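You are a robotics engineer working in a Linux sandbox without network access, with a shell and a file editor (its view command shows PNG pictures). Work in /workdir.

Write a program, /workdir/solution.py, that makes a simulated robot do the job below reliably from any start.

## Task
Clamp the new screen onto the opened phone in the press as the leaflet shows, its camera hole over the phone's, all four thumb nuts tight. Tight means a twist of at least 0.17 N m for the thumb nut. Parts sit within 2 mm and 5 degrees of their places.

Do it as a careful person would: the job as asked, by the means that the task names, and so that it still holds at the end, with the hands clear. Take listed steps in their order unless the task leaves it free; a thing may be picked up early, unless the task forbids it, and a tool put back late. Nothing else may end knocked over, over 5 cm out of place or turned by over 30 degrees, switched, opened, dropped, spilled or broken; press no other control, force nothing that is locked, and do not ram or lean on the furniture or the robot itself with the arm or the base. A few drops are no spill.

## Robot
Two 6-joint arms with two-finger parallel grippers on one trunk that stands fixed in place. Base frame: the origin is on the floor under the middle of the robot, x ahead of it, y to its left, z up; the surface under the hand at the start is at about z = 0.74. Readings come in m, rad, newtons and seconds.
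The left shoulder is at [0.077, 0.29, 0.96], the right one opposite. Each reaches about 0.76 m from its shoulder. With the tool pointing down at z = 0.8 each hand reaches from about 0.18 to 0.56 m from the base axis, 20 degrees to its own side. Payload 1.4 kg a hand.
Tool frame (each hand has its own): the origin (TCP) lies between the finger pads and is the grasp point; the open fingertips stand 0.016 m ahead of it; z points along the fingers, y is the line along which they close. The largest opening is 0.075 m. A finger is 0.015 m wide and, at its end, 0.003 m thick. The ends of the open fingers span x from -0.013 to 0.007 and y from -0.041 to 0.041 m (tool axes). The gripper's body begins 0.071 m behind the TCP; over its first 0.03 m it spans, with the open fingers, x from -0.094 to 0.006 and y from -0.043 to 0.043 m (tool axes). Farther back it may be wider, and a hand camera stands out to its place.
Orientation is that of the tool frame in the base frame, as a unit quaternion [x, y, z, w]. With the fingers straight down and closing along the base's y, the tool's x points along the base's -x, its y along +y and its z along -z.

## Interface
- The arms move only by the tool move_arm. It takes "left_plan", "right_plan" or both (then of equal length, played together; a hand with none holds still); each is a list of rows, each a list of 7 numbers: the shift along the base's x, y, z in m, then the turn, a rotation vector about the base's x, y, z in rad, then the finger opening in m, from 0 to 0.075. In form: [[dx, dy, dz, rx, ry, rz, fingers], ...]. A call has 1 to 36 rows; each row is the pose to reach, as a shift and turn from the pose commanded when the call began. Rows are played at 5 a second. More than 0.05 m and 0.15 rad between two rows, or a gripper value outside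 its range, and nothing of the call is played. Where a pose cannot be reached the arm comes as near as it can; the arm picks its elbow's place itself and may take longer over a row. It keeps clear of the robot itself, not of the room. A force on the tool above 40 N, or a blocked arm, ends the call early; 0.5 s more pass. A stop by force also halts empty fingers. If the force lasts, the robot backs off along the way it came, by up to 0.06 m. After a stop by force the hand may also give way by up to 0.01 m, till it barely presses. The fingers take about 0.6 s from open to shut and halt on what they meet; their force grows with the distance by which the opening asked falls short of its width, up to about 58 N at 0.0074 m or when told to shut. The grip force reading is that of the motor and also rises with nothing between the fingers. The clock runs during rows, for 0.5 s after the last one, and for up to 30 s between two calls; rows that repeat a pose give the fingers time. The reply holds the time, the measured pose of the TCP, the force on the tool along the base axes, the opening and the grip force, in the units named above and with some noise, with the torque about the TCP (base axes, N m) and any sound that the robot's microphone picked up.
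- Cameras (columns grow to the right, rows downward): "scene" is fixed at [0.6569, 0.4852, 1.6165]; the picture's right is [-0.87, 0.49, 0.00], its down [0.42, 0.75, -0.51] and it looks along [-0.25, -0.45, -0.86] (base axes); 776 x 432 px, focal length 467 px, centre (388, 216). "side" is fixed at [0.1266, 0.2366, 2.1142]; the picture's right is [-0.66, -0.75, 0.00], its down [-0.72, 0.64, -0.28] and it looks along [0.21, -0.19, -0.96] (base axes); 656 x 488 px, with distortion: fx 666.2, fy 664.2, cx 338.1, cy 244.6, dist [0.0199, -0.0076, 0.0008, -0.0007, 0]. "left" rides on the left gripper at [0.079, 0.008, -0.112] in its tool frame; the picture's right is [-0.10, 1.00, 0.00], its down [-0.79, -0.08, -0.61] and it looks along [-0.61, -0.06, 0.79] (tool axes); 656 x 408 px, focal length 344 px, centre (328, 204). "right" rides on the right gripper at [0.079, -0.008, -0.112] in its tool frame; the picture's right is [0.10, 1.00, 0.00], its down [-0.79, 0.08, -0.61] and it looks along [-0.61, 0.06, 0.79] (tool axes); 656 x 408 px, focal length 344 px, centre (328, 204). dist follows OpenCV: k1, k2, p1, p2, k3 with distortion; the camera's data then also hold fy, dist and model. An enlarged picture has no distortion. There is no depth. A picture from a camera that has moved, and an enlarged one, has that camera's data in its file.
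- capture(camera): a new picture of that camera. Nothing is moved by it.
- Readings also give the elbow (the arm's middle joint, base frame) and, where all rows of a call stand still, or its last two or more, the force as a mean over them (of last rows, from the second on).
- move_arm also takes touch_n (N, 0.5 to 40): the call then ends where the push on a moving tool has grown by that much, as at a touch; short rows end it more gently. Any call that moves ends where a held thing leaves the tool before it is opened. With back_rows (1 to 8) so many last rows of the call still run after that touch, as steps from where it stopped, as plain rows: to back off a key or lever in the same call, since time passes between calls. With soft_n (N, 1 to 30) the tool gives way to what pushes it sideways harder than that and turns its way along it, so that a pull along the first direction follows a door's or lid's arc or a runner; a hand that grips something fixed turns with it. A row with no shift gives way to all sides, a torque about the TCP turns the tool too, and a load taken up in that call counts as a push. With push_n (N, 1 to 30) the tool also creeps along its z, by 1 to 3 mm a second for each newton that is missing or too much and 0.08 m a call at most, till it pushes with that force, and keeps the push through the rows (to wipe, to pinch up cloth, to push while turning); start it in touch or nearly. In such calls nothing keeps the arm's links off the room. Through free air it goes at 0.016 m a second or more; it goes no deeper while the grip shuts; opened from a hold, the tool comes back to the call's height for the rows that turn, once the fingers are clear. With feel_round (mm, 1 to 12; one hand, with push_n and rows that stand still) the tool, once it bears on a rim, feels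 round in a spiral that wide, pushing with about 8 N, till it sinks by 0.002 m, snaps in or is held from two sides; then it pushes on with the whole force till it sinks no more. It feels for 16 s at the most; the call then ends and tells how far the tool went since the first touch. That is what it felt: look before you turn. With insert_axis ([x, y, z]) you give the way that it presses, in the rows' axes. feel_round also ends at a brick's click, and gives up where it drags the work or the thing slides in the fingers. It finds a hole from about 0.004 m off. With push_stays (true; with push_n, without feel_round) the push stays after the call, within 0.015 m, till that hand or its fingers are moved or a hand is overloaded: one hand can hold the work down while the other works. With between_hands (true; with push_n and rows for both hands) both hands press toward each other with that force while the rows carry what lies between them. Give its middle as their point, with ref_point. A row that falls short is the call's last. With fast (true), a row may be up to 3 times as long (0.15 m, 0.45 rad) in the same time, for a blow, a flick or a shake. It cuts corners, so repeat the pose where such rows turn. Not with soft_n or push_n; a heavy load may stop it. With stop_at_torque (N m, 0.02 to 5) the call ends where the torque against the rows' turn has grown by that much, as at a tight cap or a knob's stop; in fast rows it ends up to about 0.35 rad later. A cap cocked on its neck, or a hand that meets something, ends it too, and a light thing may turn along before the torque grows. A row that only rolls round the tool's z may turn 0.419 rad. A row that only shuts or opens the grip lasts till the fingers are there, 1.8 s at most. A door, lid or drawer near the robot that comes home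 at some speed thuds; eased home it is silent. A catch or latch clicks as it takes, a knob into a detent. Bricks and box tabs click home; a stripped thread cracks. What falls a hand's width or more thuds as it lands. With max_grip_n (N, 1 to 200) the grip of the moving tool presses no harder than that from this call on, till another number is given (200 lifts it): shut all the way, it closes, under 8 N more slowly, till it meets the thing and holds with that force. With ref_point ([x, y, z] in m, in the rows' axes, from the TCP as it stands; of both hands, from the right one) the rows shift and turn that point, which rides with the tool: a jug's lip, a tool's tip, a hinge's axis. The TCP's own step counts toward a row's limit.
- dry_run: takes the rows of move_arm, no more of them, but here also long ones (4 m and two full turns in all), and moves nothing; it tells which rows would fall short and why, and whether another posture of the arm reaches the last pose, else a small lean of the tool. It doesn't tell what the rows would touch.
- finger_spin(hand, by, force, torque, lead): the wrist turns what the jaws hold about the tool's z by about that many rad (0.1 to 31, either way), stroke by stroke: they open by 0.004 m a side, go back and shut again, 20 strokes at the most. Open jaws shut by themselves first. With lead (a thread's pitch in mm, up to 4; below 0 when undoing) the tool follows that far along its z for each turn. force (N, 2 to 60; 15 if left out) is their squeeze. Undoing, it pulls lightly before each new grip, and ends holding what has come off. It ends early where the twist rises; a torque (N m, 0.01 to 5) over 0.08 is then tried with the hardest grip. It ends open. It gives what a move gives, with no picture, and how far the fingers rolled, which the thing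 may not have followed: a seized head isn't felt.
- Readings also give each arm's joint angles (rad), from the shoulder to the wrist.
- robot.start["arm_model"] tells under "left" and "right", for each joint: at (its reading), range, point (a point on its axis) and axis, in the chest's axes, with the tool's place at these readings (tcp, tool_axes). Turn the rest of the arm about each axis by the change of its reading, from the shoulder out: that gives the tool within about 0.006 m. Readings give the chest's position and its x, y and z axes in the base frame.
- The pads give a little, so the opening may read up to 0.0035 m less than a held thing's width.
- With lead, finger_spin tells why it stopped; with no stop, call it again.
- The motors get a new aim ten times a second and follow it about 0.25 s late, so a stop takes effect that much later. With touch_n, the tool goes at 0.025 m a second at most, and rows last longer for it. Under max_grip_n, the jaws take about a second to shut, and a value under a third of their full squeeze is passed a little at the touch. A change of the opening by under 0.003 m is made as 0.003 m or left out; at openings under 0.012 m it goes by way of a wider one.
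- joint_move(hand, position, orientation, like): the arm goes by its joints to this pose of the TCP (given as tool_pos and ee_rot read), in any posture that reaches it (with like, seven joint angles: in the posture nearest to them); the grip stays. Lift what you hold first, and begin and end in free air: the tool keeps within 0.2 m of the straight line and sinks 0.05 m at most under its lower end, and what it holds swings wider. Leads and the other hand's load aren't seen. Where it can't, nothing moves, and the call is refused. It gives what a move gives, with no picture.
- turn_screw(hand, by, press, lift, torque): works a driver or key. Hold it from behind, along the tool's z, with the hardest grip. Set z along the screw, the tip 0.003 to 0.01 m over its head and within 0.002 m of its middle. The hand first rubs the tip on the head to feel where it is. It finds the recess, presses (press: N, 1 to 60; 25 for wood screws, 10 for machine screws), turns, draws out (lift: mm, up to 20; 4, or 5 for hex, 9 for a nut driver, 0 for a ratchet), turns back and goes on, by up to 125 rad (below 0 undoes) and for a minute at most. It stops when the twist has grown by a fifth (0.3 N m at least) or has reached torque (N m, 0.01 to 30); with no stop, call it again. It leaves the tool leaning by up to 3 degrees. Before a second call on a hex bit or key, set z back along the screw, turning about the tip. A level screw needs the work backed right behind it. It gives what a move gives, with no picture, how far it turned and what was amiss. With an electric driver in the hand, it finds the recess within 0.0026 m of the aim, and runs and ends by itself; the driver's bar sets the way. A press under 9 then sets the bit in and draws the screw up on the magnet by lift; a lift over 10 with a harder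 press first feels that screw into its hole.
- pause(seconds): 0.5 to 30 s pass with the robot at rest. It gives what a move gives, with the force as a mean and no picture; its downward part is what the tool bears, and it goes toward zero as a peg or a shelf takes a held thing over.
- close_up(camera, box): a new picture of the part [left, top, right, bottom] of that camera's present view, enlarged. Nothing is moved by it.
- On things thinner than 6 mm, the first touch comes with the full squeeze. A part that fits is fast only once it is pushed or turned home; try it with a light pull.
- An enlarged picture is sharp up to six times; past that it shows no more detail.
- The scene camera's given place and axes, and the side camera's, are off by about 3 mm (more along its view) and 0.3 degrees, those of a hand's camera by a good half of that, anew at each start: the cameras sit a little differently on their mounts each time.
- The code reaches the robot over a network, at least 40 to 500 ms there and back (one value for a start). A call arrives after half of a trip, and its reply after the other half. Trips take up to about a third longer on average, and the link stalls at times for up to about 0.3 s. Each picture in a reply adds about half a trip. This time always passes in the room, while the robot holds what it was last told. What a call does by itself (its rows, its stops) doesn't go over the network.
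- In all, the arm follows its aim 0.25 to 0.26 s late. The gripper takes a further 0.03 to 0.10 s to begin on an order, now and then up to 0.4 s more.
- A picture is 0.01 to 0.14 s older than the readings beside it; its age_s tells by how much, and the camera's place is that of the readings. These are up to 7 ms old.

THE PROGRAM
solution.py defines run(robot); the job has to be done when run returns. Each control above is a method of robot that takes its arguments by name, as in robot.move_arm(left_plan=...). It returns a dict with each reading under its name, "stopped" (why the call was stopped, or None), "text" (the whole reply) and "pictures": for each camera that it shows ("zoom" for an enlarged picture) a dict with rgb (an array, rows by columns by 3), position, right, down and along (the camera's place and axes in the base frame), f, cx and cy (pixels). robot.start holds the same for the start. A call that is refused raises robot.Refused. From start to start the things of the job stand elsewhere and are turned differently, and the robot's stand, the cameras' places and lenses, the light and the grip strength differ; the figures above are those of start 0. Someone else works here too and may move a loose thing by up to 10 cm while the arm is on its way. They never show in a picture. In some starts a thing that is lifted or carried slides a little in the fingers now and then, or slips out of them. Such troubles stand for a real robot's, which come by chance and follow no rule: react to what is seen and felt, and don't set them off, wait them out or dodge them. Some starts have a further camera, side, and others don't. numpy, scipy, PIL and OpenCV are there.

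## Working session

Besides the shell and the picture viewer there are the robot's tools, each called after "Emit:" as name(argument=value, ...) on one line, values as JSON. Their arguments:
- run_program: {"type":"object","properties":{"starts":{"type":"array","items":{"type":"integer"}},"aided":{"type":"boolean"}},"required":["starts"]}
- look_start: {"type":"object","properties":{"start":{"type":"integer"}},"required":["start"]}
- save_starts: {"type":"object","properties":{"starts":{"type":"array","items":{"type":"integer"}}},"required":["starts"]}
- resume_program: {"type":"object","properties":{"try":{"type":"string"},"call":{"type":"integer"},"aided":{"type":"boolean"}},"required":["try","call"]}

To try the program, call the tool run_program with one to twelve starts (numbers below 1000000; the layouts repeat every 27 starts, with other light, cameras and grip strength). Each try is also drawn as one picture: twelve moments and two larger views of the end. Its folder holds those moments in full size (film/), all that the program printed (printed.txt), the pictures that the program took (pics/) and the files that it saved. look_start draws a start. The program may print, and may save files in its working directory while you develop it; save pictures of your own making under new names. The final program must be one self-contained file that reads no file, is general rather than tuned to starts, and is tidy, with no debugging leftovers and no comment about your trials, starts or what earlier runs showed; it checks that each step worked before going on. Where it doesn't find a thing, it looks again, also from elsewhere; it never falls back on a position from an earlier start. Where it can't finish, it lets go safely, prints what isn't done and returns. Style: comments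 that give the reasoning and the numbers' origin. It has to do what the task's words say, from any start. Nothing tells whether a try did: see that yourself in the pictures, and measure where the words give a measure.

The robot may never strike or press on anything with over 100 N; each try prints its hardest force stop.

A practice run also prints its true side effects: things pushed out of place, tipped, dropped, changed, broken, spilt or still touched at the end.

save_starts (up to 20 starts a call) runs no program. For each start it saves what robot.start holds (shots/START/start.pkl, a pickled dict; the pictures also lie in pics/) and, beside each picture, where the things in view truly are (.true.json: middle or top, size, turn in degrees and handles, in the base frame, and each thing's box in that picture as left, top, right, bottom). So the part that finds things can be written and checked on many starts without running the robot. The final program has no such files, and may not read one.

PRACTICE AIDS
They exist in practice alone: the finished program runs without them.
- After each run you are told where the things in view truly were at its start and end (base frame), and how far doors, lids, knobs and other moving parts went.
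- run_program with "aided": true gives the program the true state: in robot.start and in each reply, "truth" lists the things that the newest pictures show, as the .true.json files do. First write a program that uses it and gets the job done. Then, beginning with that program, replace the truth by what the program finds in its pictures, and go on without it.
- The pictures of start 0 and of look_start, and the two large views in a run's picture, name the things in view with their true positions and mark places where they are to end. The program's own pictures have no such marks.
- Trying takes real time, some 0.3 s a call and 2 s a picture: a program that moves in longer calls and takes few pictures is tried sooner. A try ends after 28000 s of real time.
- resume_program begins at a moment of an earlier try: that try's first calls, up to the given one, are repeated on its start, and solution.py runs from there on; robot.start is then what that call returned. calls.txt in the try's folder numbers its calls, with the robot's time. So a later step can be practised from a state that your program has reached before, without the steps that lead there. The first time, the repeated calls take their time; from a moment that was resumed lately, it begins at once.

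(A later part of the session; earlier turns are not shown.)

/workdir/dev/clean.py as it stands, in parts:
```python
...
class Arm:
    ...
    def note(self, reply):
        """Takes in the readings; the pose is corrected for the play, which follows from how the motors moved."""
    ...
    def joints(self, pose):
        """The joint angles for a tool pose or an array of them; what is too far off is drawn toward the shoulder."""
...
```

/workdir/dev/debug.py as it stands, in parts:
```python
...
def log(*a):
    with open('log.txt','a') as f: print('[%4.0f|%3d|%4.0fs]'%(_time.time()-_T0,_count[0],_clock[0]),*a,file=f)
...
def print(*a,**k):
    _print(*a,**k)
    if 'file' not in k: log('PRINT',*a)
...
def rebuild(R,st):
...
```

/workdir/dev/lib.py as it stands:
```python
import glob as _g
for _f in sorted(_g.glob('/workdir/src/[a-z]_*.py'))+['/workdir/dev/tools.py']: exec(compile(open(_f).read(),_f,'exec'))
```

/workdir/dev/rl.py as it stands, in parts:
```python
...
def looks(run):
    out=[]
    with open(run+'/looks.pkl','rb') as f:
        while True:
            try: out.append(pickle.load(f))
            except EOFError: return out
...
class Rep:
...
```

```bash
cd /workdir; grep -n -B14 -A6 "MISSED" runs/051_start152/log.txt | cut -c1-260
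```

```text
227-[1141|521| 777s]   stroke 96 True (0.0 -0.2 0.3)(0.4 -0.0 -0.2) end (-0.3 0.7 -1.0)(0.5 -0.1 -0.0) (22.6) 14.8 [-1.6  0.5 -0.8] [-5.  4.  8.] T -89.0 0.787
228-[1178|533| 802s] look l  all 0.72/0.55 surp (-0.1 0.1 0.6)(0.1 -0.2 -0.1) err (1.6 0.4 -4.5)(3.1 -0.1 -1.7) bed:0.83 parts:0.50 scree:0.72 plate:0.70 *nut:0.90 nut:0.83 nut:0.79  2.6s
229-[1178|533| 802s]   gauge (0.1 0.1 0.0) (46.3) T 23.0 0.786
230-[1178|533| 802s] DUMP running_down_nut_1
231-[1178|533| 802s] STEP running down nut 2
232-[1179|533| 802s] strokes right lean 32 (104.0 -40.0)
233-[1194|538| 818s] look r  all 0.92/0.68 surp (1.8 4.7 -2.0)(1.6 -0.2 -0.7) err (-7.7 7.4 2.0)(2.4 -2.3 1.4) bed:0.88 parts:0.42 scree:0.98 plate:0.98 *nut:0.93 nut:0.83  3.3s
234-[1194|538| 818s]   gauge (-0.1 -0.1 0.0) (52.0) T -73.0 0.792
235-[1201|543| 825s] look r  all 0.91/0.64 surp (-0.1 0.4 2.2)(-0.2 -0.0 -0.0) err (-3.1 5.3 8.4)(1.6 -4.1 1.9) pad:0.34 bed:0.91 parts:0.90 phone:0.84 scree:0.98 plate:0.98 nut:0.80 *nut:0.87 nut:0.84 nut:0.87  2.6s
236-[1201|543| 825s]   gauge (0.1 -0.0 0.2) (52.0) T -73.0 0.792
237-[1207|546| 830s] look r  all 0.89/0.63 surp (1.0 -8.8 -6.7)(-0.8 -2.7 -0.5) err (-6.9 2.7 0.9)(2.3 -4.8 1.3) bed:0.95 parts:0.69 phone:0.60 scree:0.80 plate:0.97 nut:0.85 *nut:0.96 nut:0.86  3.0s
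238-[1207|546| 830s]   gauge (-0.2 -0.0 0.3) (52.0) T -73.0 0.792
239-[1212|549| 834s] look r  all 0.90/0.63 surp (-6.5 -2.3 0.5)(0.3 -0.3 0.0) err (-13.3 0.2 1.3)(2.5 -5.1 1.3) bed:0.96 phone:0.69 scree:0.84 plate:0.98 *nut:0.96 nut:0.89  3.8s
240-[1212|549| 834s]   gauge (0.1 0.1 0.2) (52.0) T -73.0 0.792
241:[1233|558| 845s]   MISSED (0.0) (-7.2 -0.1 11.0)(1.5 -0.2 -0.4)
242-[1233|558| 845s] TROUBLE
243-[1233|558| 845s] PRINT Trouble in running down nut 2: the fingers did not close on a nut.
244-[1255|564| 857s] find scene bed 0.99/1.63s (559.6 -11.0 0.0)y0.3 t0.0
245-[1256|565| 857s] is_seated nut True 0.91
246-[1258|566| 857s] find scene parts tray 0.97/1.63s (0.75/1.29s) (550.8 -215.9 -0.0)y1.4 t0.1
247-[1261|567| 857s] find scene phone tray 0.98/1.62s (0.77/1.29s) (518.8 240.8 -0.1)y17.2 t0.2
--
267-[1550|638|1022s] look r  all 0.87/0.59 surp (-1.6 0.7 1.9)(0.1 0.1 0.2) err (-3.9 4.5 9.4)(1.4 -4.2 2.1) pad:0.24 scree:0.96 plate:0.88 nut:0.90 *nut:0.96 nut:0.79 nut:0.86 bed:0.93 parts:0.85 phone:0.48  2.9s
268-[1550|638|1022s]   gauge (0.1 -0.1 0.3) (46.2) T 23.0 0.786
269-[1550|638|1022s] DUMP running_down_nut_2
270-[1550|638|1022s] STEP running down nut 3
271-[1551|638|1022s] strokes right lean 40 (64.0 -16.0)
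272-[1559|642|1028s] look r  all 0.94/0.60 surp (-0.0 -1.0 -0.3)(-0.1 0.1 -0.0) err (-9.2 3.8 4.9)(1.6 -2.6 2.0) scree:0.93 plate:0.98 *nut:0.94 bed:0.73 parts:0.92  3.3s
273-[1559|642|1028s]   gauge (-0.0 -0.2 0.1) (52.0) T -74.0 0.792
274-[1565|645|1033s] look r  all 0.90/0.56 surp (0.0 0.5 0.1)(-0.0 -0.0 -0.1) err (-5.9 3.3 9.1)(1.1 -3.9 2.1) scree:0.98 plate:0.98 nut:0.76 nut:0.83 *nut:0.91 bed:0.80 parts:0.86  3.3s
275-[1565|645|1033s]   gauge (-0.1 0.2 0.2) (52.0) T -74.0 0.792
276-[1571|648|1037s] look r  all 0.85/0.64 surp (-4.2 -4.2 -1.0)(-0.6 -0.2 0.2) err (-7.8 1.3 5.9)(1.4 -4.8 2.0) scree:0.62 plate:0.95 nut:0.86 *nut:0.92 nut:0.73 bed:0.93 phone:0.70  3.5s
277-[1571|648|1037s]   gauge (0.2 -0.1 0.2) (52.0) T -74.0 0.792
278-[1577|651|1041s] look r  all 0.84/0.60 surp (-0.6 0.1 0.3)(0.1 -0.1 -0.0) err (-8.3 1.0 6.6)(1.4 -4.9 2.0) scree:0.67 plate:0.98 *nut:0.88 bed:0.91 phone:0.82  3.2s
279-[1577|651|1041s]   gauge (0.2 -0.1 0.1) (52.0) T -74.0 0.792
280-[1591|655|1048s]   stroke 80 True (-0.3 -0.7 -0.0)(0.1 0.1 -0.4) end (-6.7 -1.8 -7.4)(-0.6 1.9 0.0) (22.6) 14.3 [-1.3 -0.8 -1.4] [-4. -1.  4.] T -152.0 0.792
281:[1602|657|1054s]   MISSED (0.0) (8.8 6.8 9.9)(2.2 -2.2 0.9)
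282-[1602|657|1054s] TROUBLE
283-[1602|657|1054s] PRINT Trouble in running down nut 3: the fingers did not close on a nut.
284-[1626|663|1064s] find scene bed 0.99/1.63s (559.6 -11.0 0.0)y0.3 t0.0
285-[1628|664|1064s] is_seated nut True 0.91
286-[1631|665|1064s] find scene parts tray 0.97/1.64s (0.75/1.28s) (550.8 -215.9 -0.0)y1.4 t0.1
287-[1635|666|1064s] find scene phone tray 0.98/1.62s (0.77/1.29s) (518.8 240.8 -0.1)y17.2 t0.2
```

```bash
cd /workdir; grep -n -B10 -A14 "TROUBLE" runs/051_start170/log.txt | cut -c1-260
```

```text
95-[ 469|212| 274s] look l  all 0.94/0.73 surp (-0.4 0.1 -0.3)(0.1 0.0 -0.0) err (-5.6 3.8 -1.0)(2.5 -0.2 -4.5) pad:0.87 bed:0.92 parts:0.90 phone:0.83 plate:0.92 LOAD 0.93/0.84 (0.0 0.0 -0.0)(-0.0 0.0 0.0) 3.1s
96-[ 469|212| 274s]   end (0.0 -0.3 0.1)(-0.1 0.0 -0.1) (0.1 0.2 0.1 0.1) [-0.9  1.1  4.1] [([0.56, 0.09, 0.766], 0.0, 0, [0.762, 0.771])]
97-[ 475|216| 279s] look l  all 0.96/0.79 surp (0.0 0.2 -0.7)(-0.0 -0.1 0.2) err (-5.6 4.0 -1.7)(2.5 -0.2 -4.4) bed:0.92 parts:0.92 phone:0.68 phone:0.96  2.9s
98-[ 475|216| 279s]   placed (0.2 -0.3 0.1)(0.0 0.0 0.0)
99-[ 475|216| 279s] DUMP laying_in_the_phone
100-[ 475|216| 279s] STEP laying in the screen
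101-[ 478|216| 279s] plan screen l lean 24 along   0 hd   19 c 0.0 o72 -> (0.56 0.09   -0) c 0.2 o72
102-[ 485|220| 287s] look l  all 0.98/0.78 surp (0.3 -0.4 0.4)(-0.0 -0.2 -0.1) err (-5.7 4.2 0.0)(2.4 -0.3 -4.3) bed:0.93 phone:0.92 *scree:0.98 phone:0.82 plate:0.92 nut:0.79  2.0s
103-[ 488|223| 291s] look l  all 0.24/0.18 surp (0.0 0.0 -0.0)(0.0 0.0 -0.0) err (-5.8 4.7 -0.2)(2.3 -0.0 -4.3) bed:0.95 parts:0.33 phone:0.85 *scree:0.00 phone:0.39  2.2s
104-[ 492|225| 293s] look l W all 0.31/0.24 surp (0.5 -0.1 -0.3)(-0.0 -0.0 -0.2) err (-5.3 4.6 -0.5)(2.3 -0.0 -4.5) bed:0.95 parts:0.77 phone:0.88 *scree:0.00 phone:0.12  3.5s
105:[ 492|225| 293s] TROUBLE
106-[ 492|225| 293s] PRINT Trouble in laying in the screen: the left camera does not show the screen where it was.
107-[ 505|231| 302s] find scene bed 0.99/1.73s (556.2 94.6 0.0)y-0.1 t0.0
108-[ 508|232| 302s] find scene parts tray 0.97/1.73s (0.70/1.23s) (554.2 -125.8 -0.0)y9.0 t0.0
109-[ 510|233| 302s] find scene phone tray 0.98/1.73s (0.74/1.29s) (549.4 346.6 -0.0)y4.4 t0.1
110-[ 514|234| 302s] find scene screen 0.99/1.71p (0.45/0.70p) (297.2 143.1 -0.2)y22.4 t1.1
111-[ 517|235| 302s] find scene plate 0.97/1.80f (573.0 -86.5 3.4)y9.1 t0.3
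112-[ 523|239| 302s] find scene nut 0.96/1.63s 0.96/1.62s 0.96/1.60s 0.96/1.60s (463.7 -61.5 4.1)y-0.5 t0.0 (471.8 -112.9 4.1)y-0.3 t0.0 (480.0 -164.3 4.1)y-0.8 t0.0 (488.1 -215.7 4.1)y-0.6 t0.0
113-[ 523|239| 302s] stock screen (297.2 143.1 -0.2)y22.4 t1.1 plate (573.0 -86.5 3.4)y9.1 t0.3 nut (463.7 -61.5 4.1)y-0.5 t0.0 nut (471.8 -112.9 4.1)y-0.3 t0.0 nut (480.0 -164.3 4.1)y-0.8 t0.0 nut (488.1 -215.7 4.1)y-0.6 t0.0
114-[ 523|239| 302s] ERRORS bed ? | pad -4,5,-0 | pho -4,5,-0 | !!par 2,-467,4 | pho -3,6,-1 | !!scr -4,6,-1 | pla -4,4,0 | nut -4,5,0 | nut -4,4,-0 | nut -4,5,-0 | nut -4,4,0 missing []
115-[ 523|239| 302s] STEP laying in the screen
116-[ 524|239| 302s] plan screen l lean 28 along  24 hd   22 c 0.0 o72 -> (0.56 0.09   -0) c 0.3 o72
117-[ 530|242| 316s] look l  all 0.98/0.78 surp (-0.4 0.2 -0.1)(-0.1 -0.0 -0.1) err (-6.3 4.1 -0.4)(2.4 -0.1 -4.3) phone:0.20 bed:0.93 phone:0.90 *scree:0.98 nut:0.83 nut:0.33  2.3s
118-[ 535|245| 320s] look l  all 0.99/0.90 surp (-0.1 -0.5 -0.4)(0.1 0.1 -0.1) err (-6.1 4.0 -0.8)(2.5 0.2 -4.3) bed:0.93 parts:0.47 phone:0.78 *scree:0.99  3.3s
119-[ 540|250| 325s] look l  all 0.99/0.90 surp (0.2 -0.1 0.5)(0.0 -0.0 0.1) err (-5.9 3.9 -0.4)(2.5 0.2 -4.2) bed:0.92 parts:0.67 phone:0.81 *scree:0.99  2.2s
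```

```bash
cd /workdir; ls runs/051_start152 | grep -v '^v\|^state' ; sed -n 543,560p runs/051_start152/calls.txt | cut -c1-400; sed -n 247,268p runs/051_start152/log.txt | cut -c1-250;  sed -n 287,330p runs/051_start152/log.txt | cut -c1-250; cat dev/vv.py
```

```text
calls.txt
film
film.png
log.txt
looks.pkl
pics
printed.txt
solution.py
543 824.9 s close_up
544 828.6 s move_arm
545 829.8 s pause
546 830.0 s close_up
547 832.5 s move_arm
548 833.7 s pause
549 833.9 s close_up
550 835.3 s move_arm
551 836.2 s move_arm
552 837.1 s move_arm
553 838.1 s move_arm
554 839.0 s move_arm
555 839.9 s move_arm
556 841.0 s move_arm
557 841.8 s move_arm
558 845.1 s move_arm
559 846.3 s pause
560 847.5 s pause
[1261|567| 857s] find scene phone tray 0.98/1.62s (0.77/1.29s) (518.8 240.8 -0.1)y17.2 t0.2
[1261|567| 857s] stock
[1261|567| 857s] ERRORS bed ? | pad -0,-1,0 | scr -0,-1,0 | pho -0,-2,0 | pla -0,-1,0 | nut 0,-1,0 | nut -0,-1,0 | nut -0,-1,-0 | nut 0,-1,-0 | !!par 32,-458,-16 | pho -0,-1,0 missing []
[1261|567| 857s] STEP running down nut 2
[1262|567| 857s] strokes right lean 36 (96.0 -48.0)
[1271|570| 871s] look r  all 0.90/0.64 surp (-2.9 1.0 -2.5)(0.4 0.2 0.2) err (-10.2 7.3 -0.2)(2.6 -2.0 1.5) scree:0.97 plate:0.94 *nut:0.95 nut:0.85 bed:0.97 parts:0.46  2.4s
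[1271|570| 871s]   gauge (-0.0 -0.1 0.0) (52.0) T -77.0 0.792
[1278|575| 878s] look r  all 0.91/0.62 surp (0.0 0.7 1.3)(0.0 0.1 -0.0) err (-4.6 5.7 8.6)(1.6 -3.9 2.2) pad:0.47 scree:0.96 plate:0.98 nut:0.84 *nut:0.93 nut:0.83 nut:0.84 bed:0.87 parts:0.91 phone:0.68  2.4s
[1278|575| 878s]   gauge (-0.1 0.1 0.1) (52.0) T -77.0 0.792
[1284|578| 883s] look r  all 0.88/0.63 surp (4.1 -0.5 0.1)(-0.3 -0.4 0.2) err (-5.1 3.7 2.8)(2.4 -5.1 1.6) scree:0.82 plate:0.93 nut:0.82 *nut:0.96 nut:0.80 nut:0.90 bed:0.93 phone:0.63  2.8s
[1284|578| 883s]   gauge (-0.2 -0.0 0.1) (52.0) T -77.0 0.792
[1288|581| 887s] look r  all 0.84/0.62 surp (0.9 -0.5 0.1)(-0.1 -0.1 -0.1) err (-3.2 4.2 3.7)(2.4 -5.1 1.5) scree:0.61 plate:0.96 nut:0.79 *nut:0.90 nut:0.92 bed:0.88 phone:0.78  2.3s
[1288|581| 887s]   gauge (-0.3 -0.1 0.0) (52.0) T -77.0 0.792
[1298|584| 893s]   stroke 144 True (0.2 0.0 -2.3)(0.1 -0.3 -0.3) end (-9.8 -6.3 -13.4)(-1.5 3.0 0.0) (22.9) 14.7 [-3.1 -2.8 -3.2] [ 1. 12.  1.] T 142.0 0.791
[1377|602| 939s] look r  all 0.84/0.62 surp (0.4 0.2 0.2)(0.0 0.1 0.1) err (-2.8 4.3 3.9)(2.4 -5.0 1.6) scree:0.60 plate:0.95 nut:0.88 *nut:0.90 nut:0.92 bed:0.86 phone:0.72  3.0s
[1377|602| 939s]   gauge (-0.2 -0.1 0.2) (49.6) T 149.0 0.789
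[1389|607| 948s]   stroke 144 True (0.6 -0.9 0.6)(-0.2 -0.5 0.3) end (-6.8 -3.6 -5.9)(-0.9 1.8 0.0) (22.9) 12.2 [-2.1 -2.2  0.1] [0. 4. 2.] T 4.0 0.789
[1492|625| 994s] look r  all 0.84/0.60 surp (-0.5 -0.4 -0.6)(-0.0 -0.0 -0.0) err (-2.9 4.2 3.5)(2.3 -5.0 1.6) scree:0.58 plate:0.97 nut:0.84 *nut:0.89 nut:0.93 bed:0.86 phone:0.72  3.4s
[1492|625| 994s]   gauge (-0.1 -0.1 0.1) (47.2) T 4.0 0.787
[1508|629|1002s]   stroke 144 True (0.5 0.2 1.4)(0.3 -0.5 -0.1) end (-8.6 -5.8 -7.8)(-1.4 2.1 0.0) (23.3) 14.3 [-3.2 -2.7 -0.4] [-2.  5.  0.] T -139.0 0.787
[1550|638|1022s] look r  all 0.87/0.59 surp (-1.6 0.7 1.9)(0.1 0.1 0.2) err (-3.9 4.5 9.4)(1.4 -4.2 2.1) pad:0.24 scree:0.96 plate:0.88 nut:0.90 *nut:0.96 nut:0.79 nut:0.86 bed:0.93 parts:0.85 phone:0.48  2.9s
[1550|638|1022s]   gauge (0.1 -0.1 0.3) (46.2) T 23.0 0.786
[1635|666|1064s] find scene phone tray 0.98/1.62s (0.77/1.29s) (518.8 240.8 -0.1)y17.2 t0.2
[1635|666|1064s] stock
[1635|666|1064s] ERRORS bed ? | pad -0,-1,0 | scr 1,-1,0 | pho -0,-2,0 | pla 1,-1,0 | nut 0,-1,0 | nut -0,-1,0 | nut -0,-1,-0 | nut 0,-1,-0 | !!par 32,-458,-16 | pho -0,-1,0 missing []
[1635|666|1064s] STEP running down nut 3
[1636|666|1064s] strokes right lean 44 (64.0 -16.0)
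[1647|669|1080s] look r  all 0.93/0.59 surp (0.3 -0.4 0.6)(0.1 0.0 0.0) err (-8.0 4.3 6.0)(1.6 -2.7 2.0) scree:0.97 plate:0.97 *nut:0.88 bed:0.72 parts:0.91  3.5s
[1647|669|1080s]   gauge (0.0 0.0 -0.0) (51.8) T -169.0 0.792
[1653|672|1084s] look r  all 0.88/0.55 surp (-0.3 0.2 1.1)(-0.1 -0.0 0.1) err (-5.3 3.0 11.2)(1.0 -4.0 2.2) scree:0.98 plate:0.90 nut:0.72 nut:0.81 *nut:0.87 bed:0.81 parts:0.83  3.1s
[1653|672|1084s]   gauge (-0.1 0.2 0.1) (51.8) T -169.0 0.792
[1658|675|1088s] look r  all 0.83/0.63 surp (-0.1 -0.3 -0.1)(-0.1 -0.2 0.1) err (-6.2 1.6 7.9)(1.2 -5.0 2.1) scree:0.61 plate:0.93 nut:0.84 *nut:0.90 bed:0.92 phone:0.79  2.7s
[1658|675|1088s]   gauge (0.1 -0.0 0.1) (51.8) T -169.0 0.792
[1662|678|1092s] look r  all 0.94/0.58 surp (1.0 0.1 -0.3)(0.6 -0.0 0.1) err (-5.0 1.5 7.8)(1.7 -5.1 2.1) scree:0.98 plate:0.98 *nut:0.90 bed:0.80  2.6s
[1662|678|1092s]   gauge (-0.1 -0.0 -0.3) (51.8) T -169.0 0.792
[1674|684|1101s]   stroke 80 True (1.4 -0.0 1.2)(0.1 -0.5 0.2) end (0.5 -0.3 -0.2)(-0.0 -0.4 0.0) (22.9) 13.5 [-1.9 -1.7  0.5] [-7. -2.  2.] T 112.0 0.791
[1734|702|1138s] look r  all 0.96/0.63 surp (-0.2 0.2 0.2)(-0.4 0.1 -0.1) err (-5.1 1.8 8.1)(1.3 -5.0 2.0) scree:0.99 plate:0.98 nut:0.43 *nut:0.91 bed:0.87  2.7s
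[1734|702|1138s]   gauge (-0.2 0.0 -0.1) (50.4) T 71.0 0.79
[1743|706|1145s]   stroke 80 True (0.6 0.4 -0.7)(0.2 -0.3 -0.1) end (-0.1 0.3 -1.6)(-0.2 -0.8 0.0) (22.9) 15.0 [-1.4 -1.3 -0.1] [-8.  3.  4.] T -8.0 0.79
[1808|724|1182s] look r  all 0.94/0.62 surp (0.3 0.4 1.3)(-0.1 0.0 0.0) err (-4.7 2.2 9.4)(1.2 -5.0 2.0) scree:0.99 plate:0.98 nut:0.43 *nut:0.91 bed:0.79  3.4s
[1808|724|1182s]   gauge (-0.2 -0.0 0.0) (49.1) T -47.0 0.789
[1824|732|1193s]   stroke 80 True (0.5 -0.0 -1.3)(-0.0 -0.1 -0.1) end (-0.1 0.8 -1.1)(0.2 -0.3 0.0) (22.9) 14.6 [ 1.5 -0.5 -0.8] [-9.  4.  8.] T -125.0 0.789
[1899|750|1230s] look r  all 0.93/0.59 surp (-0.1 -0.0 -0.3)(0.1 -0.1 -0.0) err (-4.8 2.1 9.0)(1.3 -5.1 2.0) scree:0.96 phone:0.76 plate:0.98 *nut:0.88 bed:0.77  2.7s
[1899|750|1230s]   gauge (-0.1 -0.1 -0.0) (47.8) T -164.0 0.788
[1910|752|1235s]   stroke 80 True (-0.1 -0.7 -2.6)(0.0 -0.2 0.1) end (-0.7 -0.1 -2.7)(0.1 -0.2 0.0) (22.9) 15.0 [ 0.6 -0.7  0.4] [-14.   6.   5.] T 117.0 0.787
[1989|770|1272s] look r  all 0.94/0.61 surp (-0.2 -0.2 -0.4)(-0.1 0.0 0.0) err (-5.0 1.9 8.6)(1.2 -5.1 2.0) scree:0.98 phone:0.75 plate:0.98 nut:0.37 *nut:0.88 bed:0.79  2.6s
[1989|770|1272s]   gauge (-0.1 0.1 0.0) (46.5) T 79.0 0.786
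[2003|775|1280s]   stroke 76 True (0.6 0.8 2.2)(0.3 -0.2 -0.2) end (-0.4 0.1 0.9)(-0.1 -0.4 -0.0) (22.6) 14.4 [-4.1 -3.2  0.4] [ 7. -7.  5.] T 2.0 0.786
[2008|778|1284s] look r  all 0.92/0.59 surp (-0.6 -0.5 -0.3)(0.1 0.1 -0.0) err (-8.0 4.2 6.7)(1.4 -2.8 2.1) scree:0.92 plate:0.98 nut:0.86 *nut:0.90 bed:0.67 parts:0.91  2.4s
[2008|778|1284s]   gauge (0.0 -0.2 -0.0) (46.3) T 2.0 0.786
[2008|778|1284s] DUMP running_down_nut_3
[2008|778|1284s] STEP running down nut 4
[2010|778|1284s] strokes left lean 24 (48.0 -104.0)
[2025|783|1301s] look l  all 0.76/0.60 surp (-0.7 0.9 1.7)(0.6 0.2 0.0) err (2.9 -0.2 -0.9)(1.8 -0.8 -2.2) scree:0.65 plate:0.98 nut:0.89 nut:0.78 *nut:0.96 bed:0.83 parts:0.44  2.6s
[2025|783|1301s]   gauge (0.0 -0.1 0.3) (52.0) T -44.0 0.792
[2030|786|1306s] look l  all 0.88/0.66 surp (0.7 1.8 -1.2)(0.1 0.0 -0.1) err (1.1 2.1 -3.6)(2.7 0.2 -2.0) pad:0.36 scree:0.87 plate:0.98 nut:0.82 nut:0.91 nut:0.33 *nut:0.94 bed:0.95  2.5s
[2030|786|1306s]   gauge (0.2 0.0 0.1) (52.0) T -44.0 0.792
[2036|789|1312s] look l  all 0.97/0.65 surp (-0.1 1.8 0.7)(0.3 -0.7 -0.0) err (0.3 1.4 -1.3)(2.1 1.2 -2.3) scree:0.97 plate:0.98 nut:0.91 *nut:0.87 bed:0.94 phone:0.92  3.0s
[2036|789|1312s]   gauge (0.1 0.2 0.2) (52.0) T -44.0 0.792
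[2040|792|1316s] look l  all 0.98/0.64 surp (-0.2 -0.1 0.2)(0.0 0.1 -0.0) err (0.2 1.3 -1.1)(2.1 1.3 -2.3) scree:0.97 plate:0.97 nut:0.88 *nut:0.93 bed:0.94 phone:0.93  2.3s
[2040|792|1316s]   gauge (-0.0 0.1 0.1) (52.0) T -44.0 0.792
[2050|794|1321s]   stroke 152 True (-0.2 -0.2 -7.6)(0.2 0.2 -0.1) end (-0.0 1.1 -7.9)(0.6 0.3 0.0) (23.3) 15.2 [-0.2 -1.2 -2. ] [ 1. -7.  7.] T 164.0 0.791
[2127|812|1368s] look l  all 0.97/0.63 surp (0.2 0.4 -0.3)(0.0 -0.0 0.2) err (0.4 1.6 -1.3)(2.2 1.3 -2.2) scree:0.97 plate:0.97 nut:0.85 *nut:0.91 bed:0.94 phone:0.93  2.4s
[2127|812|1368s]   gauge (0.0 0.1 0.2) (49.5) T 122.0 0.789
[2140|814|1374s]   stroke 152 True (0.5 0.3 -1.3)(0.1 -0.1 0.4) end (0.1 0.4 -1.9)(0.3 -0.2 -0.0) (22.9) 14.2 [-1.7  0.   0. ] [-1. 12.  1.] T -30.0 0.789
[2238|832|1420s] look l  all 0.98/0.64 surp (-0.5 -0.1 -0.4)(0.0 -0.2 -0.2) err (-0.1 1.5 -1.7)(2.2 1.1 -2.3) scree:0.98 plate:0.97 nut:0.85 *nut:0.93 bed:0.94 phone:0.93  2.7s
import sys,glob,cv2,numpy as np
# vv.py batch start:call start:call ...
T=[]
for a in sys.argv[2:]:
    s,n=a.split(':'); f=glob.glob('/workdir/runs/%s_start%s/v*.jpg'%(sys.argv[1],s))
    p=min(f,key=lambda x:abs(int(x.split('/v')[-1].split('_')[0])-int(n))); im=cv2.resize(cv2.imread(p),(656,408)); cv2.putText(im,s+' '+p.split('/')[-1][:-4],(4,400),0,.5,(0,255,255),1); T.append(im)
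if len(T)%2 and len(T)>1: T.append(T[0]*0)
cv2.imwrite('/workdir/dev/m.png',T[0] if len(T)==1 else np.vstack([np.hstack(T[i:i+2]) for i in range(0,len(T),2)]))
```

```bash
cd /workdir; python3 dev/vv.py 051 152:543 152:546 152:549 152:578; ls runs/051_start152/film; cat dev/rl.py
```

```text
00_0s.png
01_38s.png
02_108s.png
03_180s.png
04_264s.png
05_408s.png
06_625s.png
07_771s.png
08_953s.png
09_1121s.png
10_1532s.png
11_1788s.png
# offline replay of recorded looks
exec(open('/workdir/dev/lib.py').read())
_d=open('/workdir/dev/debug.py').read(); import pickle as _pk
exec(_d[_d.index('def rebuild'):_d.index('def restore')]); exec(_d[_d.index('def mm('):_d.index('_judge=')])
def looks(run):
    out=[]
    with open(run+'/looks.pkl','rb') as f:
        while True:
            try: out.append(pickle.load(f))
            except EOFError: return out
_starts={}
class Rep:
    def __init__(s,run,st):
        if run not in _starts: _starts[run]=pickle.load(open(run+'/state_start.pkl','rb'))
        s.start,s.run,s.st=_starts[run],run,st
    def pause(s,**k): return s.st['pause']
    def capture(s,camera): return {'pictures':{camera:pic(s.run,s.st['call'])}}
    def close_up(s,camera,box): return {'pictures':{'zoom':pic(s.run,s.st['call'])}}
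FITS=[]; _fit0=fit
def fit(view,bodies,hiding=(),widths=(6,3,1.5),spacing=4.0):
    o=_fit0(view,bodies,hiding,widths,spacing)
    if spacing<=4: FITS.append(o)
    return o
def setup(run,st):
    B=rebuild(Rep(run,st),st); a,t,f,w=st['look']
    return B,B.arms[a],(None if t is None else B.things[t]),[B.things[i] for i in f],w
def replay(run,st):
    B,arm,t,f,w=setup(run,st); del FITS[:]
    return B,arm,t,B.look(arm,t,f,w)
```

View /workdir/dev/m.png

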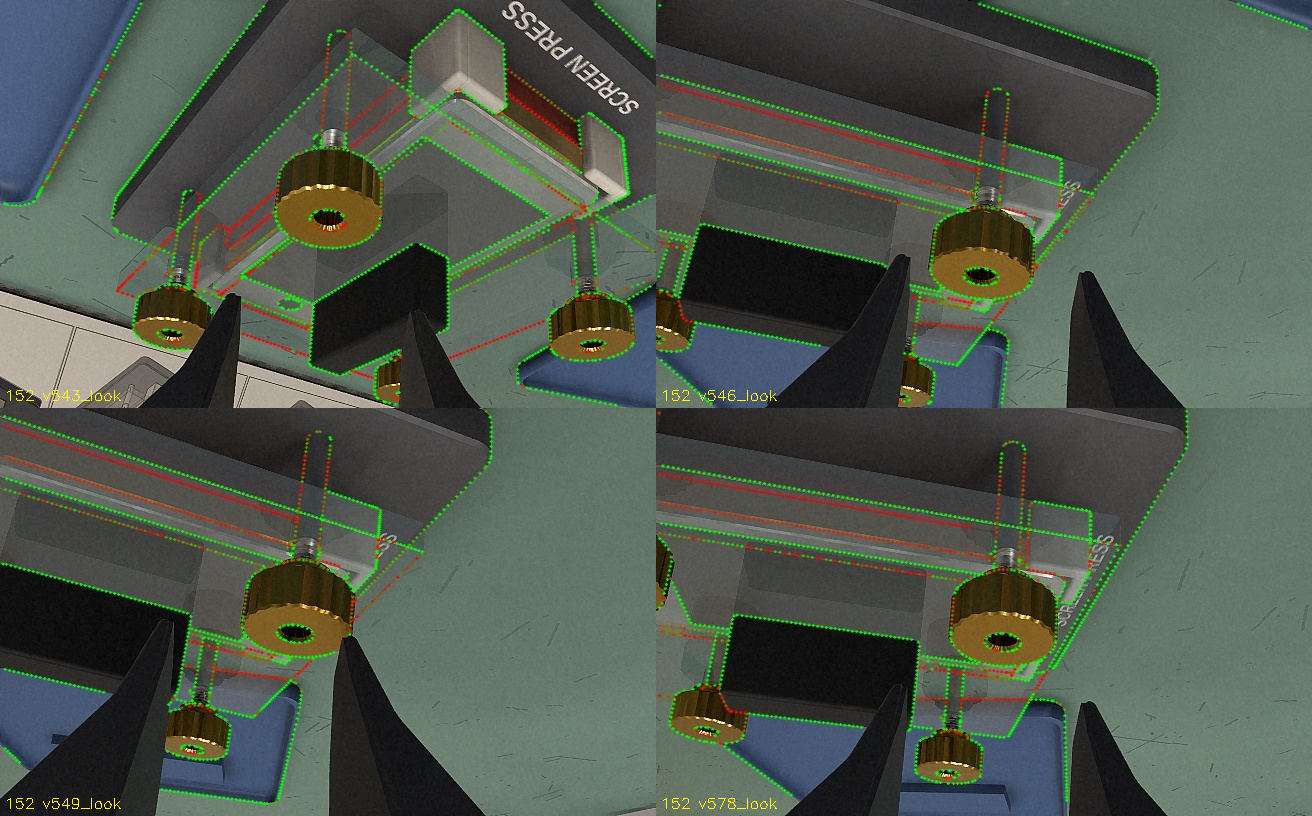

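View /workdir/runs/051_start152/film.png

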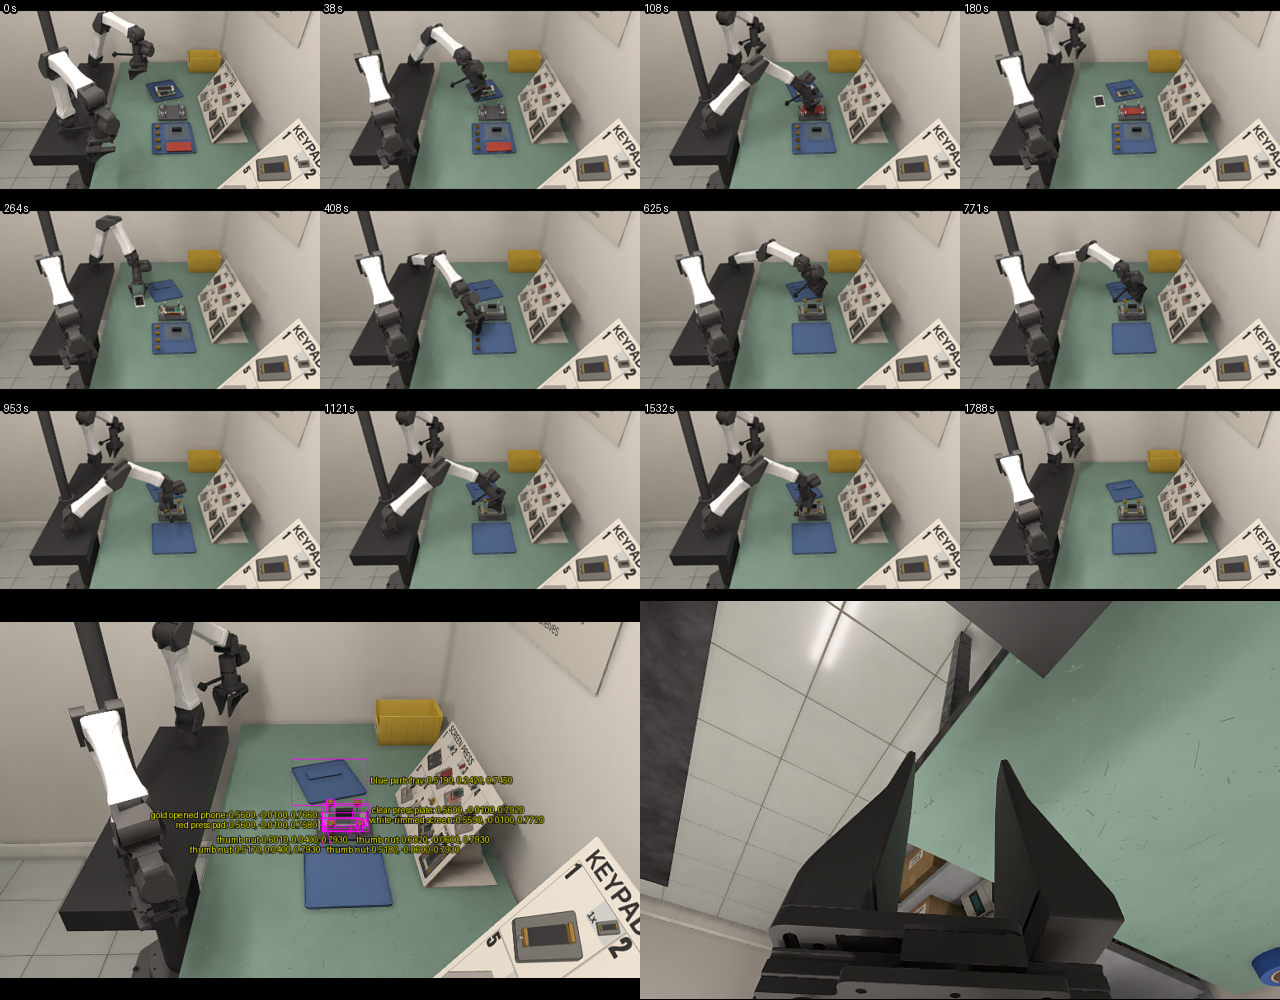

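```bash
cd /workdir; cat > dev/t62.py <<'E'
exec(open('/workdir/dev/rl.py').read())
np.set_printoptions(precision=3,suppress=True,linewidth=220)
import sys
run='/workdir/runs/'+sys.argv[1]
for st in looks(run):
    if int(sys.argv[2])<=st['call']<=int(sys.argv[3]):
        a=st['arms'][st['look'][0]]; h=a['hand']; p=st['pause']
        B=rebuild(Rep(run,st),st); A=B.arms[st['look'][0]]
        A.note(p)
        print(st['call'],h[0],'q',A.motors,'aim-q',A.joints(A.aim)-A.motors,'sag',a['sag'],'F',np.round(p[h+'_ft_force'],1),np.round(p[h+'_ft_torque'],2))
E
python3 dev/t62.py 051_start152 530 800; grep -n "reply" runs/051_start152/log.txt | head
```

```text
533 l q [-0.419  0.922  1.2    0.315 -0.128 -0.089] aim-q [ 0.001 -0.026 -0.008  0.008 -0.     0.   ] sag [ 0.001 -0.005 -0.003  0.006  0.002 -0.001] F [-0.4  0.   0.1] [ 0.   -0.03  0.01]
538 r q [ 0.574  1.068  0.799  1.152 -0.531 -1.264] aim-q [ 0.003  0.017 -0.017  0.014 -0.009 -0.004] sag [ 0.    -0.003  0.003 -0.003 -0.002  0.002] F [-0.3 -0.7 -0.6] [ 0.02  0.01 -0.02]
543 r q [0.459 0.752 1.397 0.504 0.037 0.049] aim-q [-0.001  0.016  0.003 -0.001 -0.001 -0.005] sag [ 0.    -0.004  0.    -0.002 -0.002  0.001] F [0.3 0.2 0.8] [-0.01 -0.02  0.01]
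546 r q [0.355 1.193 0.585 1.352 0.512 1.409] aim-q [-0.003 -0.015  0.017 -0.015  0.009  0.004] sag [ 0.    -0.014  0.01  -0.013 -0.    -0.001] F [2.1 0.8 0.6] [-0.05  0.02  0.  ]
549 r q [0.365 1.285 0.414 1.379 0.543 1.4  ] aim-q [ 0.005  0.02   0.024  0.021  0.011 -0.004] sag [ 0.    -0.014  0.007 -0.019  0.002 -0.001] F [ 2.3 -0.3  6.3] [-0.06  0.07  0.03]
570 r q [ 0.6    1.17   0.617  1.339 -0.627 -1.429] aim-q [ 0.006  0.013  0.007 -0.002 -0.013 -0.008] sag [ 0.002  0.001  0.011 -0.003 -0.002  0.001] F [1.9 0.6 0.6] [0.   0.03 0.02]
575 r q [ 0.477  0.709  1.511  0.378 -0.054 -0.088] aim-q [-0.001  0.013 -0.008  0.    -0.003 -0.004] sag [ 0.002 -0.005  0.003  0.002 -0.001  0.001] F [-1.1 -0.9 -0.1] [0.02 0.01 0.04]
578 r q [0.342 1.122 0.703 1.24  0.585 1.259] aim-q [-0.003  0.004  0.001 -0.005  0.009  0.002] sag [ 0.001 -0.01   0.01  -0.008  0.001 -0.003] F [0.8 1.1 0.6] [-0.07  0.02  0.  ]
581 r q [0.345 1.078 0.877 1.081 0.592 1.244] aim-q [ 0.002 -0.003  0.002 -0.005  0.007 -0.01 ] sag [ 0.001 -0.005  0.006 -0.006  0.001 -0.003] F [1.2 0.2 0.2] [-0.03 -0.02  0.  ]
602 r q [0.344 1.094 0.86  1.081 0.596 1.242] aim-q [-0.004  0.012  0.019 -0.007  0.007  0.008] sag [ 0.001 -0.011  0.017 -0.014 -0.001 -0.002] F [1.3 0.8 1.3] [-0.02  0.    0.  ]
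625 r q [0.342 1.089 0.886 1.06  0.594 1.244] aim-q [-0.002  0.015  0.014 -0.002  0.01   0.002] sag [ 0.002 -0.006  0.011 -0.008  0.002 -0.006] F [0.3 0.6 0.9] [-0.02  0.02 -0.02]
638 r q [0.436 0.727 1.547 0.322 0.141 0.184] aim-q [ 0.002 -0.021 -0.011  0.008  0.003 -0.001] sag [ 0.002 -0.005  0.005 -0.004  0.004 -0.006] F [ 0.  -0.3 -0.4] [ 0.01 -0.07  0.01]
642 r q [ 0.502  1.18   0.638  0.856 -0.484 -0.688] aim-q [ 0.006  0.017 -0.015  0.011 -0.01  -0.007] sag [ 0.002 -0.002 -0.012  0.004  0.001 -0.005] F [1.6 0.3 0.1] [0.   0.02 0.02]
645 r q [ 0.405  0.978  1.074  0.481 -0.006 -0.024] aim-q [-0.003 -0.009 -0.022 -0.     0.006  0.   ] sag [ 0.002 -0.002 -0.018  0.004 -0.    -0.006] F [-1.4 -0.8 -0.4] [-0.03  0.05  0.03]
648 r q [0.31  1.192 0.61  0.89  0.461 0.647] aim-q [-0.003 -0.005  0.014 -0.012  0.007  0.002] sag [ 0.002 -0.01  -0.008 -0.003 -0.    -0.005] F [1.5 0.4 0.1] [-0.03  0.03 -0.01]
651 r q [0.314 1.226 0.645 0.808 0.471 0.633] aim-q [ 0.003  0.007  0.018 -0.021  0.002 -0.011] sag [ 0.002 -0.01  -0.001 -0.008 -0.    -0.005] F [-0.4  0.2  0.3] [-0.03  0.02  0.04]
669 r q [ 0.515  1.09   0.857  0.679 -0.533 -0.665] aim-q [ 0.005  0.016 -0.015  0.011 -0.011 -0.009] sag [-0.001  0.    -0.002  0.002 -0.001 -0.001] F [-0.4  0.2  0.4] [0.02 0.   0.02]
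672 r q [ 0.401  0.916  1.221  0.316 -0.001 -0.025] aim-q [-0.001 -0.012 -0.003  0.005 -0.     0.007] sag [ 0.001  0.    -0.002  0.002 -0.004 -0.001] F [-0.1  0.2  0. ] [-0.01 -0.05  0.  ]
675 r q [0.297 1.104 0.82  0.708 0.511 0.622] aim-q [-0.003  0.016 -0.009  0.005  0.009  0.005] sag [ 0.001 -0.    -0.001  0.002 -0.002 -0.002] F [-1.3 -0.5  0.1] [-0.01 -0.02 -0.01]
678 r q [0.3   1.141 0.867 0.628 0.513 0.621] aim-q [ 0.002  0.012  0.017 -0.017  0.007 -0.012] sag [ 0.001 -0.002  0.003 -0.003 -0.001 -0.003] F [ 0.   0.2 -0.2] [ 0.    0.03 -0.01]
702 r q [0.299 1.129 0.882 0.61  0.509 0.618] aim-q [-0.002  0.017  0.002  0.008  0.004  0.003] sag [ 0.002 -0.003  0.007 -0.002 -0.003 -0.005] F [1.1 0.3 0.4] [ 0.   -0.04 -0.01]
724 r q [0.298 1.127 0.895 0.593 0.511 0.618] aim-q [-0.003  0.02  -0.006  0.017  0.011  0.004] sag [ 0.002 -0.003  0.007 -0.    -0.    -0.004] F [ 0.3 -0.3  0.4] [-0.01 -0.02 -0.08]
750 r q [0.298 1.136 0.891 0.6   0.515 0.617] aim-q [-0.004  0.011  0.012 -0.004  0.01   0.004] sag [ 0.001 -0.006  0.013 -0.007  0.    -0.004] F [0.5 0.4 1.3] [-0.03  0.02 -0.05]
770 r q [0.299 1.13  0.901 0.591 0.512 0.62 ] aim-q [-0.004  0.02  -0.003  0.006  0.009  0.003] sag [ 0.002 -0.002  0.006 -0.003 -0.002 -0.005] F [ 0.5 -0.4  0.9] [-0.05 -0.01 -0.02]
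778 r q [ 0.508  1.042  0.993  0.545 -0.498 -0.6  ] aim-q [ 0.002 -0.016 -0.024  0.018 -0.     0.002] sag [ 0.002 -0.001 -0.006  0.007 -0.002 -0.004] F [-0.1 -0.7 -0.8] [ 0.02 -0.01  0.  ]
783 l q [-0.453  1.109  0.675  1.259 -0.431 -1.303] aim-q [-0.004  0.011 -0.005  0.008 -0.008 -0.008] sag [ 0.002 -0.003  0.001  0.002  0.002 -0.001] F [-2.2  1.4  0.3] [ 0.06 -0.02  0.02]
786 l q [-0.511  0.826  1.223  0.654 -0.014  0.072] aim-q [-0.005 -0.023  0.01  -0.009  0.012  0.003] sag [ 0.001 -0.003  0.001  0.001  0.002 -0.003] F [ 1.  -0.6  0.1] [-0.01 -0.01  0.02]
789 l q [-0.578  1.098  0.688  1.263  0.412  1.443] aim-q [-0.002  0.01   0.002 -0.001  0.007  0.006] sag [ 0.001 -0.004  0.003 -0.001  0.001 -0.002] F [-1.4  0.9  0.3] [ 0.01  0.02 -0.02]
792 l q [-0.575  1.118  0.767  1.167  0.4    1.441] aim-q [ 0.001  0.015  0.008 -0.007 -0.008 -0.   ] sag [ 0.001 -0.004  0.002 -0.001  0.    -0.002] F [0.  0.4 0.5] [ 0.02  0.   -0.03]
352:[2364|866|1482s]    reply: stopped in row 9 (left hand): the torque grew by the amount asked; the commanded pose is now the measured one ['stopped in row 9 (left hand): the torque grew by the amount asked; the commanded pose is now the measured one']
356:[2380|873|1490s]    reply: stopped in row 3 (left hand): the torque grew by the amount asked; the commanded pose is now the measured one ['stopped in row 3 (left hand): the torque grew by the amount asked; the commanded pose is now the measured one']
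375:[2478|899|1544s]    reply: stopped in row 16 (right hand): the torque grew by the amount asked; the commanded pose is now the measured one ['stopped in row 16 (right hand): the torque grew by the amount asked; the commanded pose is now the measured one']
379:[2493|907|1554s]    reply: stopped in row 3 (right hand): the torque grew by the amount asked; the commanded pose is now the measured one ['stopped in row 3 (right hand): the torque grew by the amount asked; the commanded pose is now the measured one']
398:[2559|930|1593s]    reply: stopped in row 11 (right hand): the torque grew by the amount asked; the commanded pose is now the measured one ['stopped in row 11 (right hand): the torque grew by the amount asked; the commanded pose is now the measured one']
402:[2574|935|1600s]    reply: stopped in row 3 (right hand): the torque grew by the amount asked; the commanded pose is now the measured one ['stopped in row 3 (right hand): the torque grew by the amount asked; the commanded pose is now the measured one']
424:[2683|971|1663s]    reply: stopped in row 3 (left hand): the torque grew by the amount asked; the commanded pose is now the measured one ['stopped in row 3 (left hand): the torque grew by the amount asked; the commanded pose is now the measured one']
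428:[2694|977|1670s]    reply: stopped in row 3 (left hand): the torque grew by the amount asked; the commanded pose is now the measured one ['stopped in row 3 (left hand): the torque grew by the amount asked; the commanded pose is now the measured one']
444:[2727|996|1695s]    reply: stopped in row 2 (left hand): the torque grew by the amount asked; the commanded pose is now the measured one ['stopped in row 2 (left hand): the torque grew by the amount asked; the commanded pose is now the measured one']
448:[2740|1002|1702s]    reply: stopped in row 2 (left hand): the torque grew by the amount asked; the commanded pose is now the measured one ['stopped in row 2 (left hand): the torque grew by the amount asked; the commanded pose is now the measured one']
```

```bash
cd /workdir; cat > dev/t63.py <<'E'
import re,glob,sys,numpy as np
for f in sorted(glob.glob('/workdir/runs/0[45][1-9]_*/log.txt')):
    cur=None
    for l in open(f):
        if 'strokes ' in l: cur=l.split(']')[1].strip()
        m=re.search(r'stroke (-?\d+) (True|False) \(([^)]*)\)\(([^)]*)\) end \(([^)]*)\)\(([^)]*)\).*?\[([^\]]*)\]',l)
        if m:
            b,e,ea,F=[np.array(m[k].split(),float) for k in (3,5,6,7)]
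            if np.linalg.norm(e[:2])>5 or np.linalg.norm(b[:2])>5 or abs(e[2])>6 or abs(b[2])>6: print(f.split('/')[3],cur,m[1],b,e,ea,F)
E
python3 dev/t63.py | cut -c1-170 | tail -50
```

```text
041_start29 strokes right lean 28 (96.0 -56.0) 152 [0.  0.2 9.7] [-0.4  0.6  7.4] [ 0.2 -0.5  0. ] [0.3 1.  2.7]
041_start34 strokes right lean 32 (96.0 -40.0) 136 [ 0.4  0.6 11.4] [-0.7  0.8  4.7] [ 0.  -0.2  0. ] [-4.4 -3.3  2.3]
041_start35 strokes left lean 28 (48.0 -104.0) 152 [ 0.3  0.3 -6.8] [-0.8  0.6 -7.6] [0.4 0.4 0. ] [-4.7  0.8 -2.5]
041_start45 strokes right lean 40 (72.0 -24.0) 95 [-0.5 -1.2 -4.4] [-1.9  1.3 -6.8] [ 0.5  0.5 -0. ] [-1.8 -1.6 -0.1]
049_start57 strokes right lean 36 (88.0 -24.0) 111 [-0.3  0.6 -6.5] [-1.2  1.1 -6.8] [ 0.4  0.3 -0. ] [-2.8 -2.7 -0.7]
049_start57 strokes right lean 12 (120.0 -40.0) 160 [ 0.3 -0.2 -4.7] [-2.5  1.7 -6.5] [ 0.5  0.6 -0. ] [-3.1 -2.3 -2.4]
049_start60 strokes left lean 24 (48.0 -104.0) 151 [ 0.3  0.3 10.1] [-0.5 -0.2  7.6] [-0.3  0.1 -0. ] [-3.1  0.8  2.5]
049_start65 strokes right lean 44 (72.0 -16.0) 88 [-0.5 -1.  -5.2] [-2.1  1.2 -6.3] [ 0.3  0.4 -0. ] [-3.5 -3.7 -0.8]
051_start150 strokes right lean 40 (88.0 -24.0) 112 [-0.4 -0.5 -3.8] [-1.3 -0.2 -6.1] [ 0.2  0.4 -0. ] [-1.1 -2.7 -3. ]
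051_start152 strokes right lean 36 (96.0 -48.0) 144 [ 0.2  0.  -2.3] [ -9.8  -6.3 -13.4] [-1.5  3.   0. ] [-3.1 -2.8 -3.2]
051_start152 strokes right lean 36 (96.0 -48.0) 144 [ 0.6 -0.9  0.6] [-6.8 -3.6 -5.9] [-0.9  1.8  0. ] [-2.1 -2.2  0.1]
051_start152 strokes right lean 36 (96.0 -48.0) 144 [0.5 0.2 1.4] [-8.6 -5.8 -7.8] [-1.4  2.1  0. ] [-3.2 -2.7 -0.4]
051_start152 strokes right lean 40 (64.0 -16.0) 80 [-0.3 -0.7 -0. ] [-6.7 -1.8 -7.4] [-0.6  1.9  0. ] [-1.3 -0.8 -1.4]
051_start152 strokes left lean 24 (48.0 -104.0) 152 [-0.2 -0.2 -7.6] [-0.   1.1 -7.9] [0.6 0.3 0. ] [-0.2 -1.2 -2. ]
051_start174 strokes left lean 40 (32.0 -72.0) 104 [-0.4 -0.3 -6.9] [ 0.   1.9 -8.1] [ 0.9  0.3 -0. ] [ 0.7 -1.6 -0.6]
```

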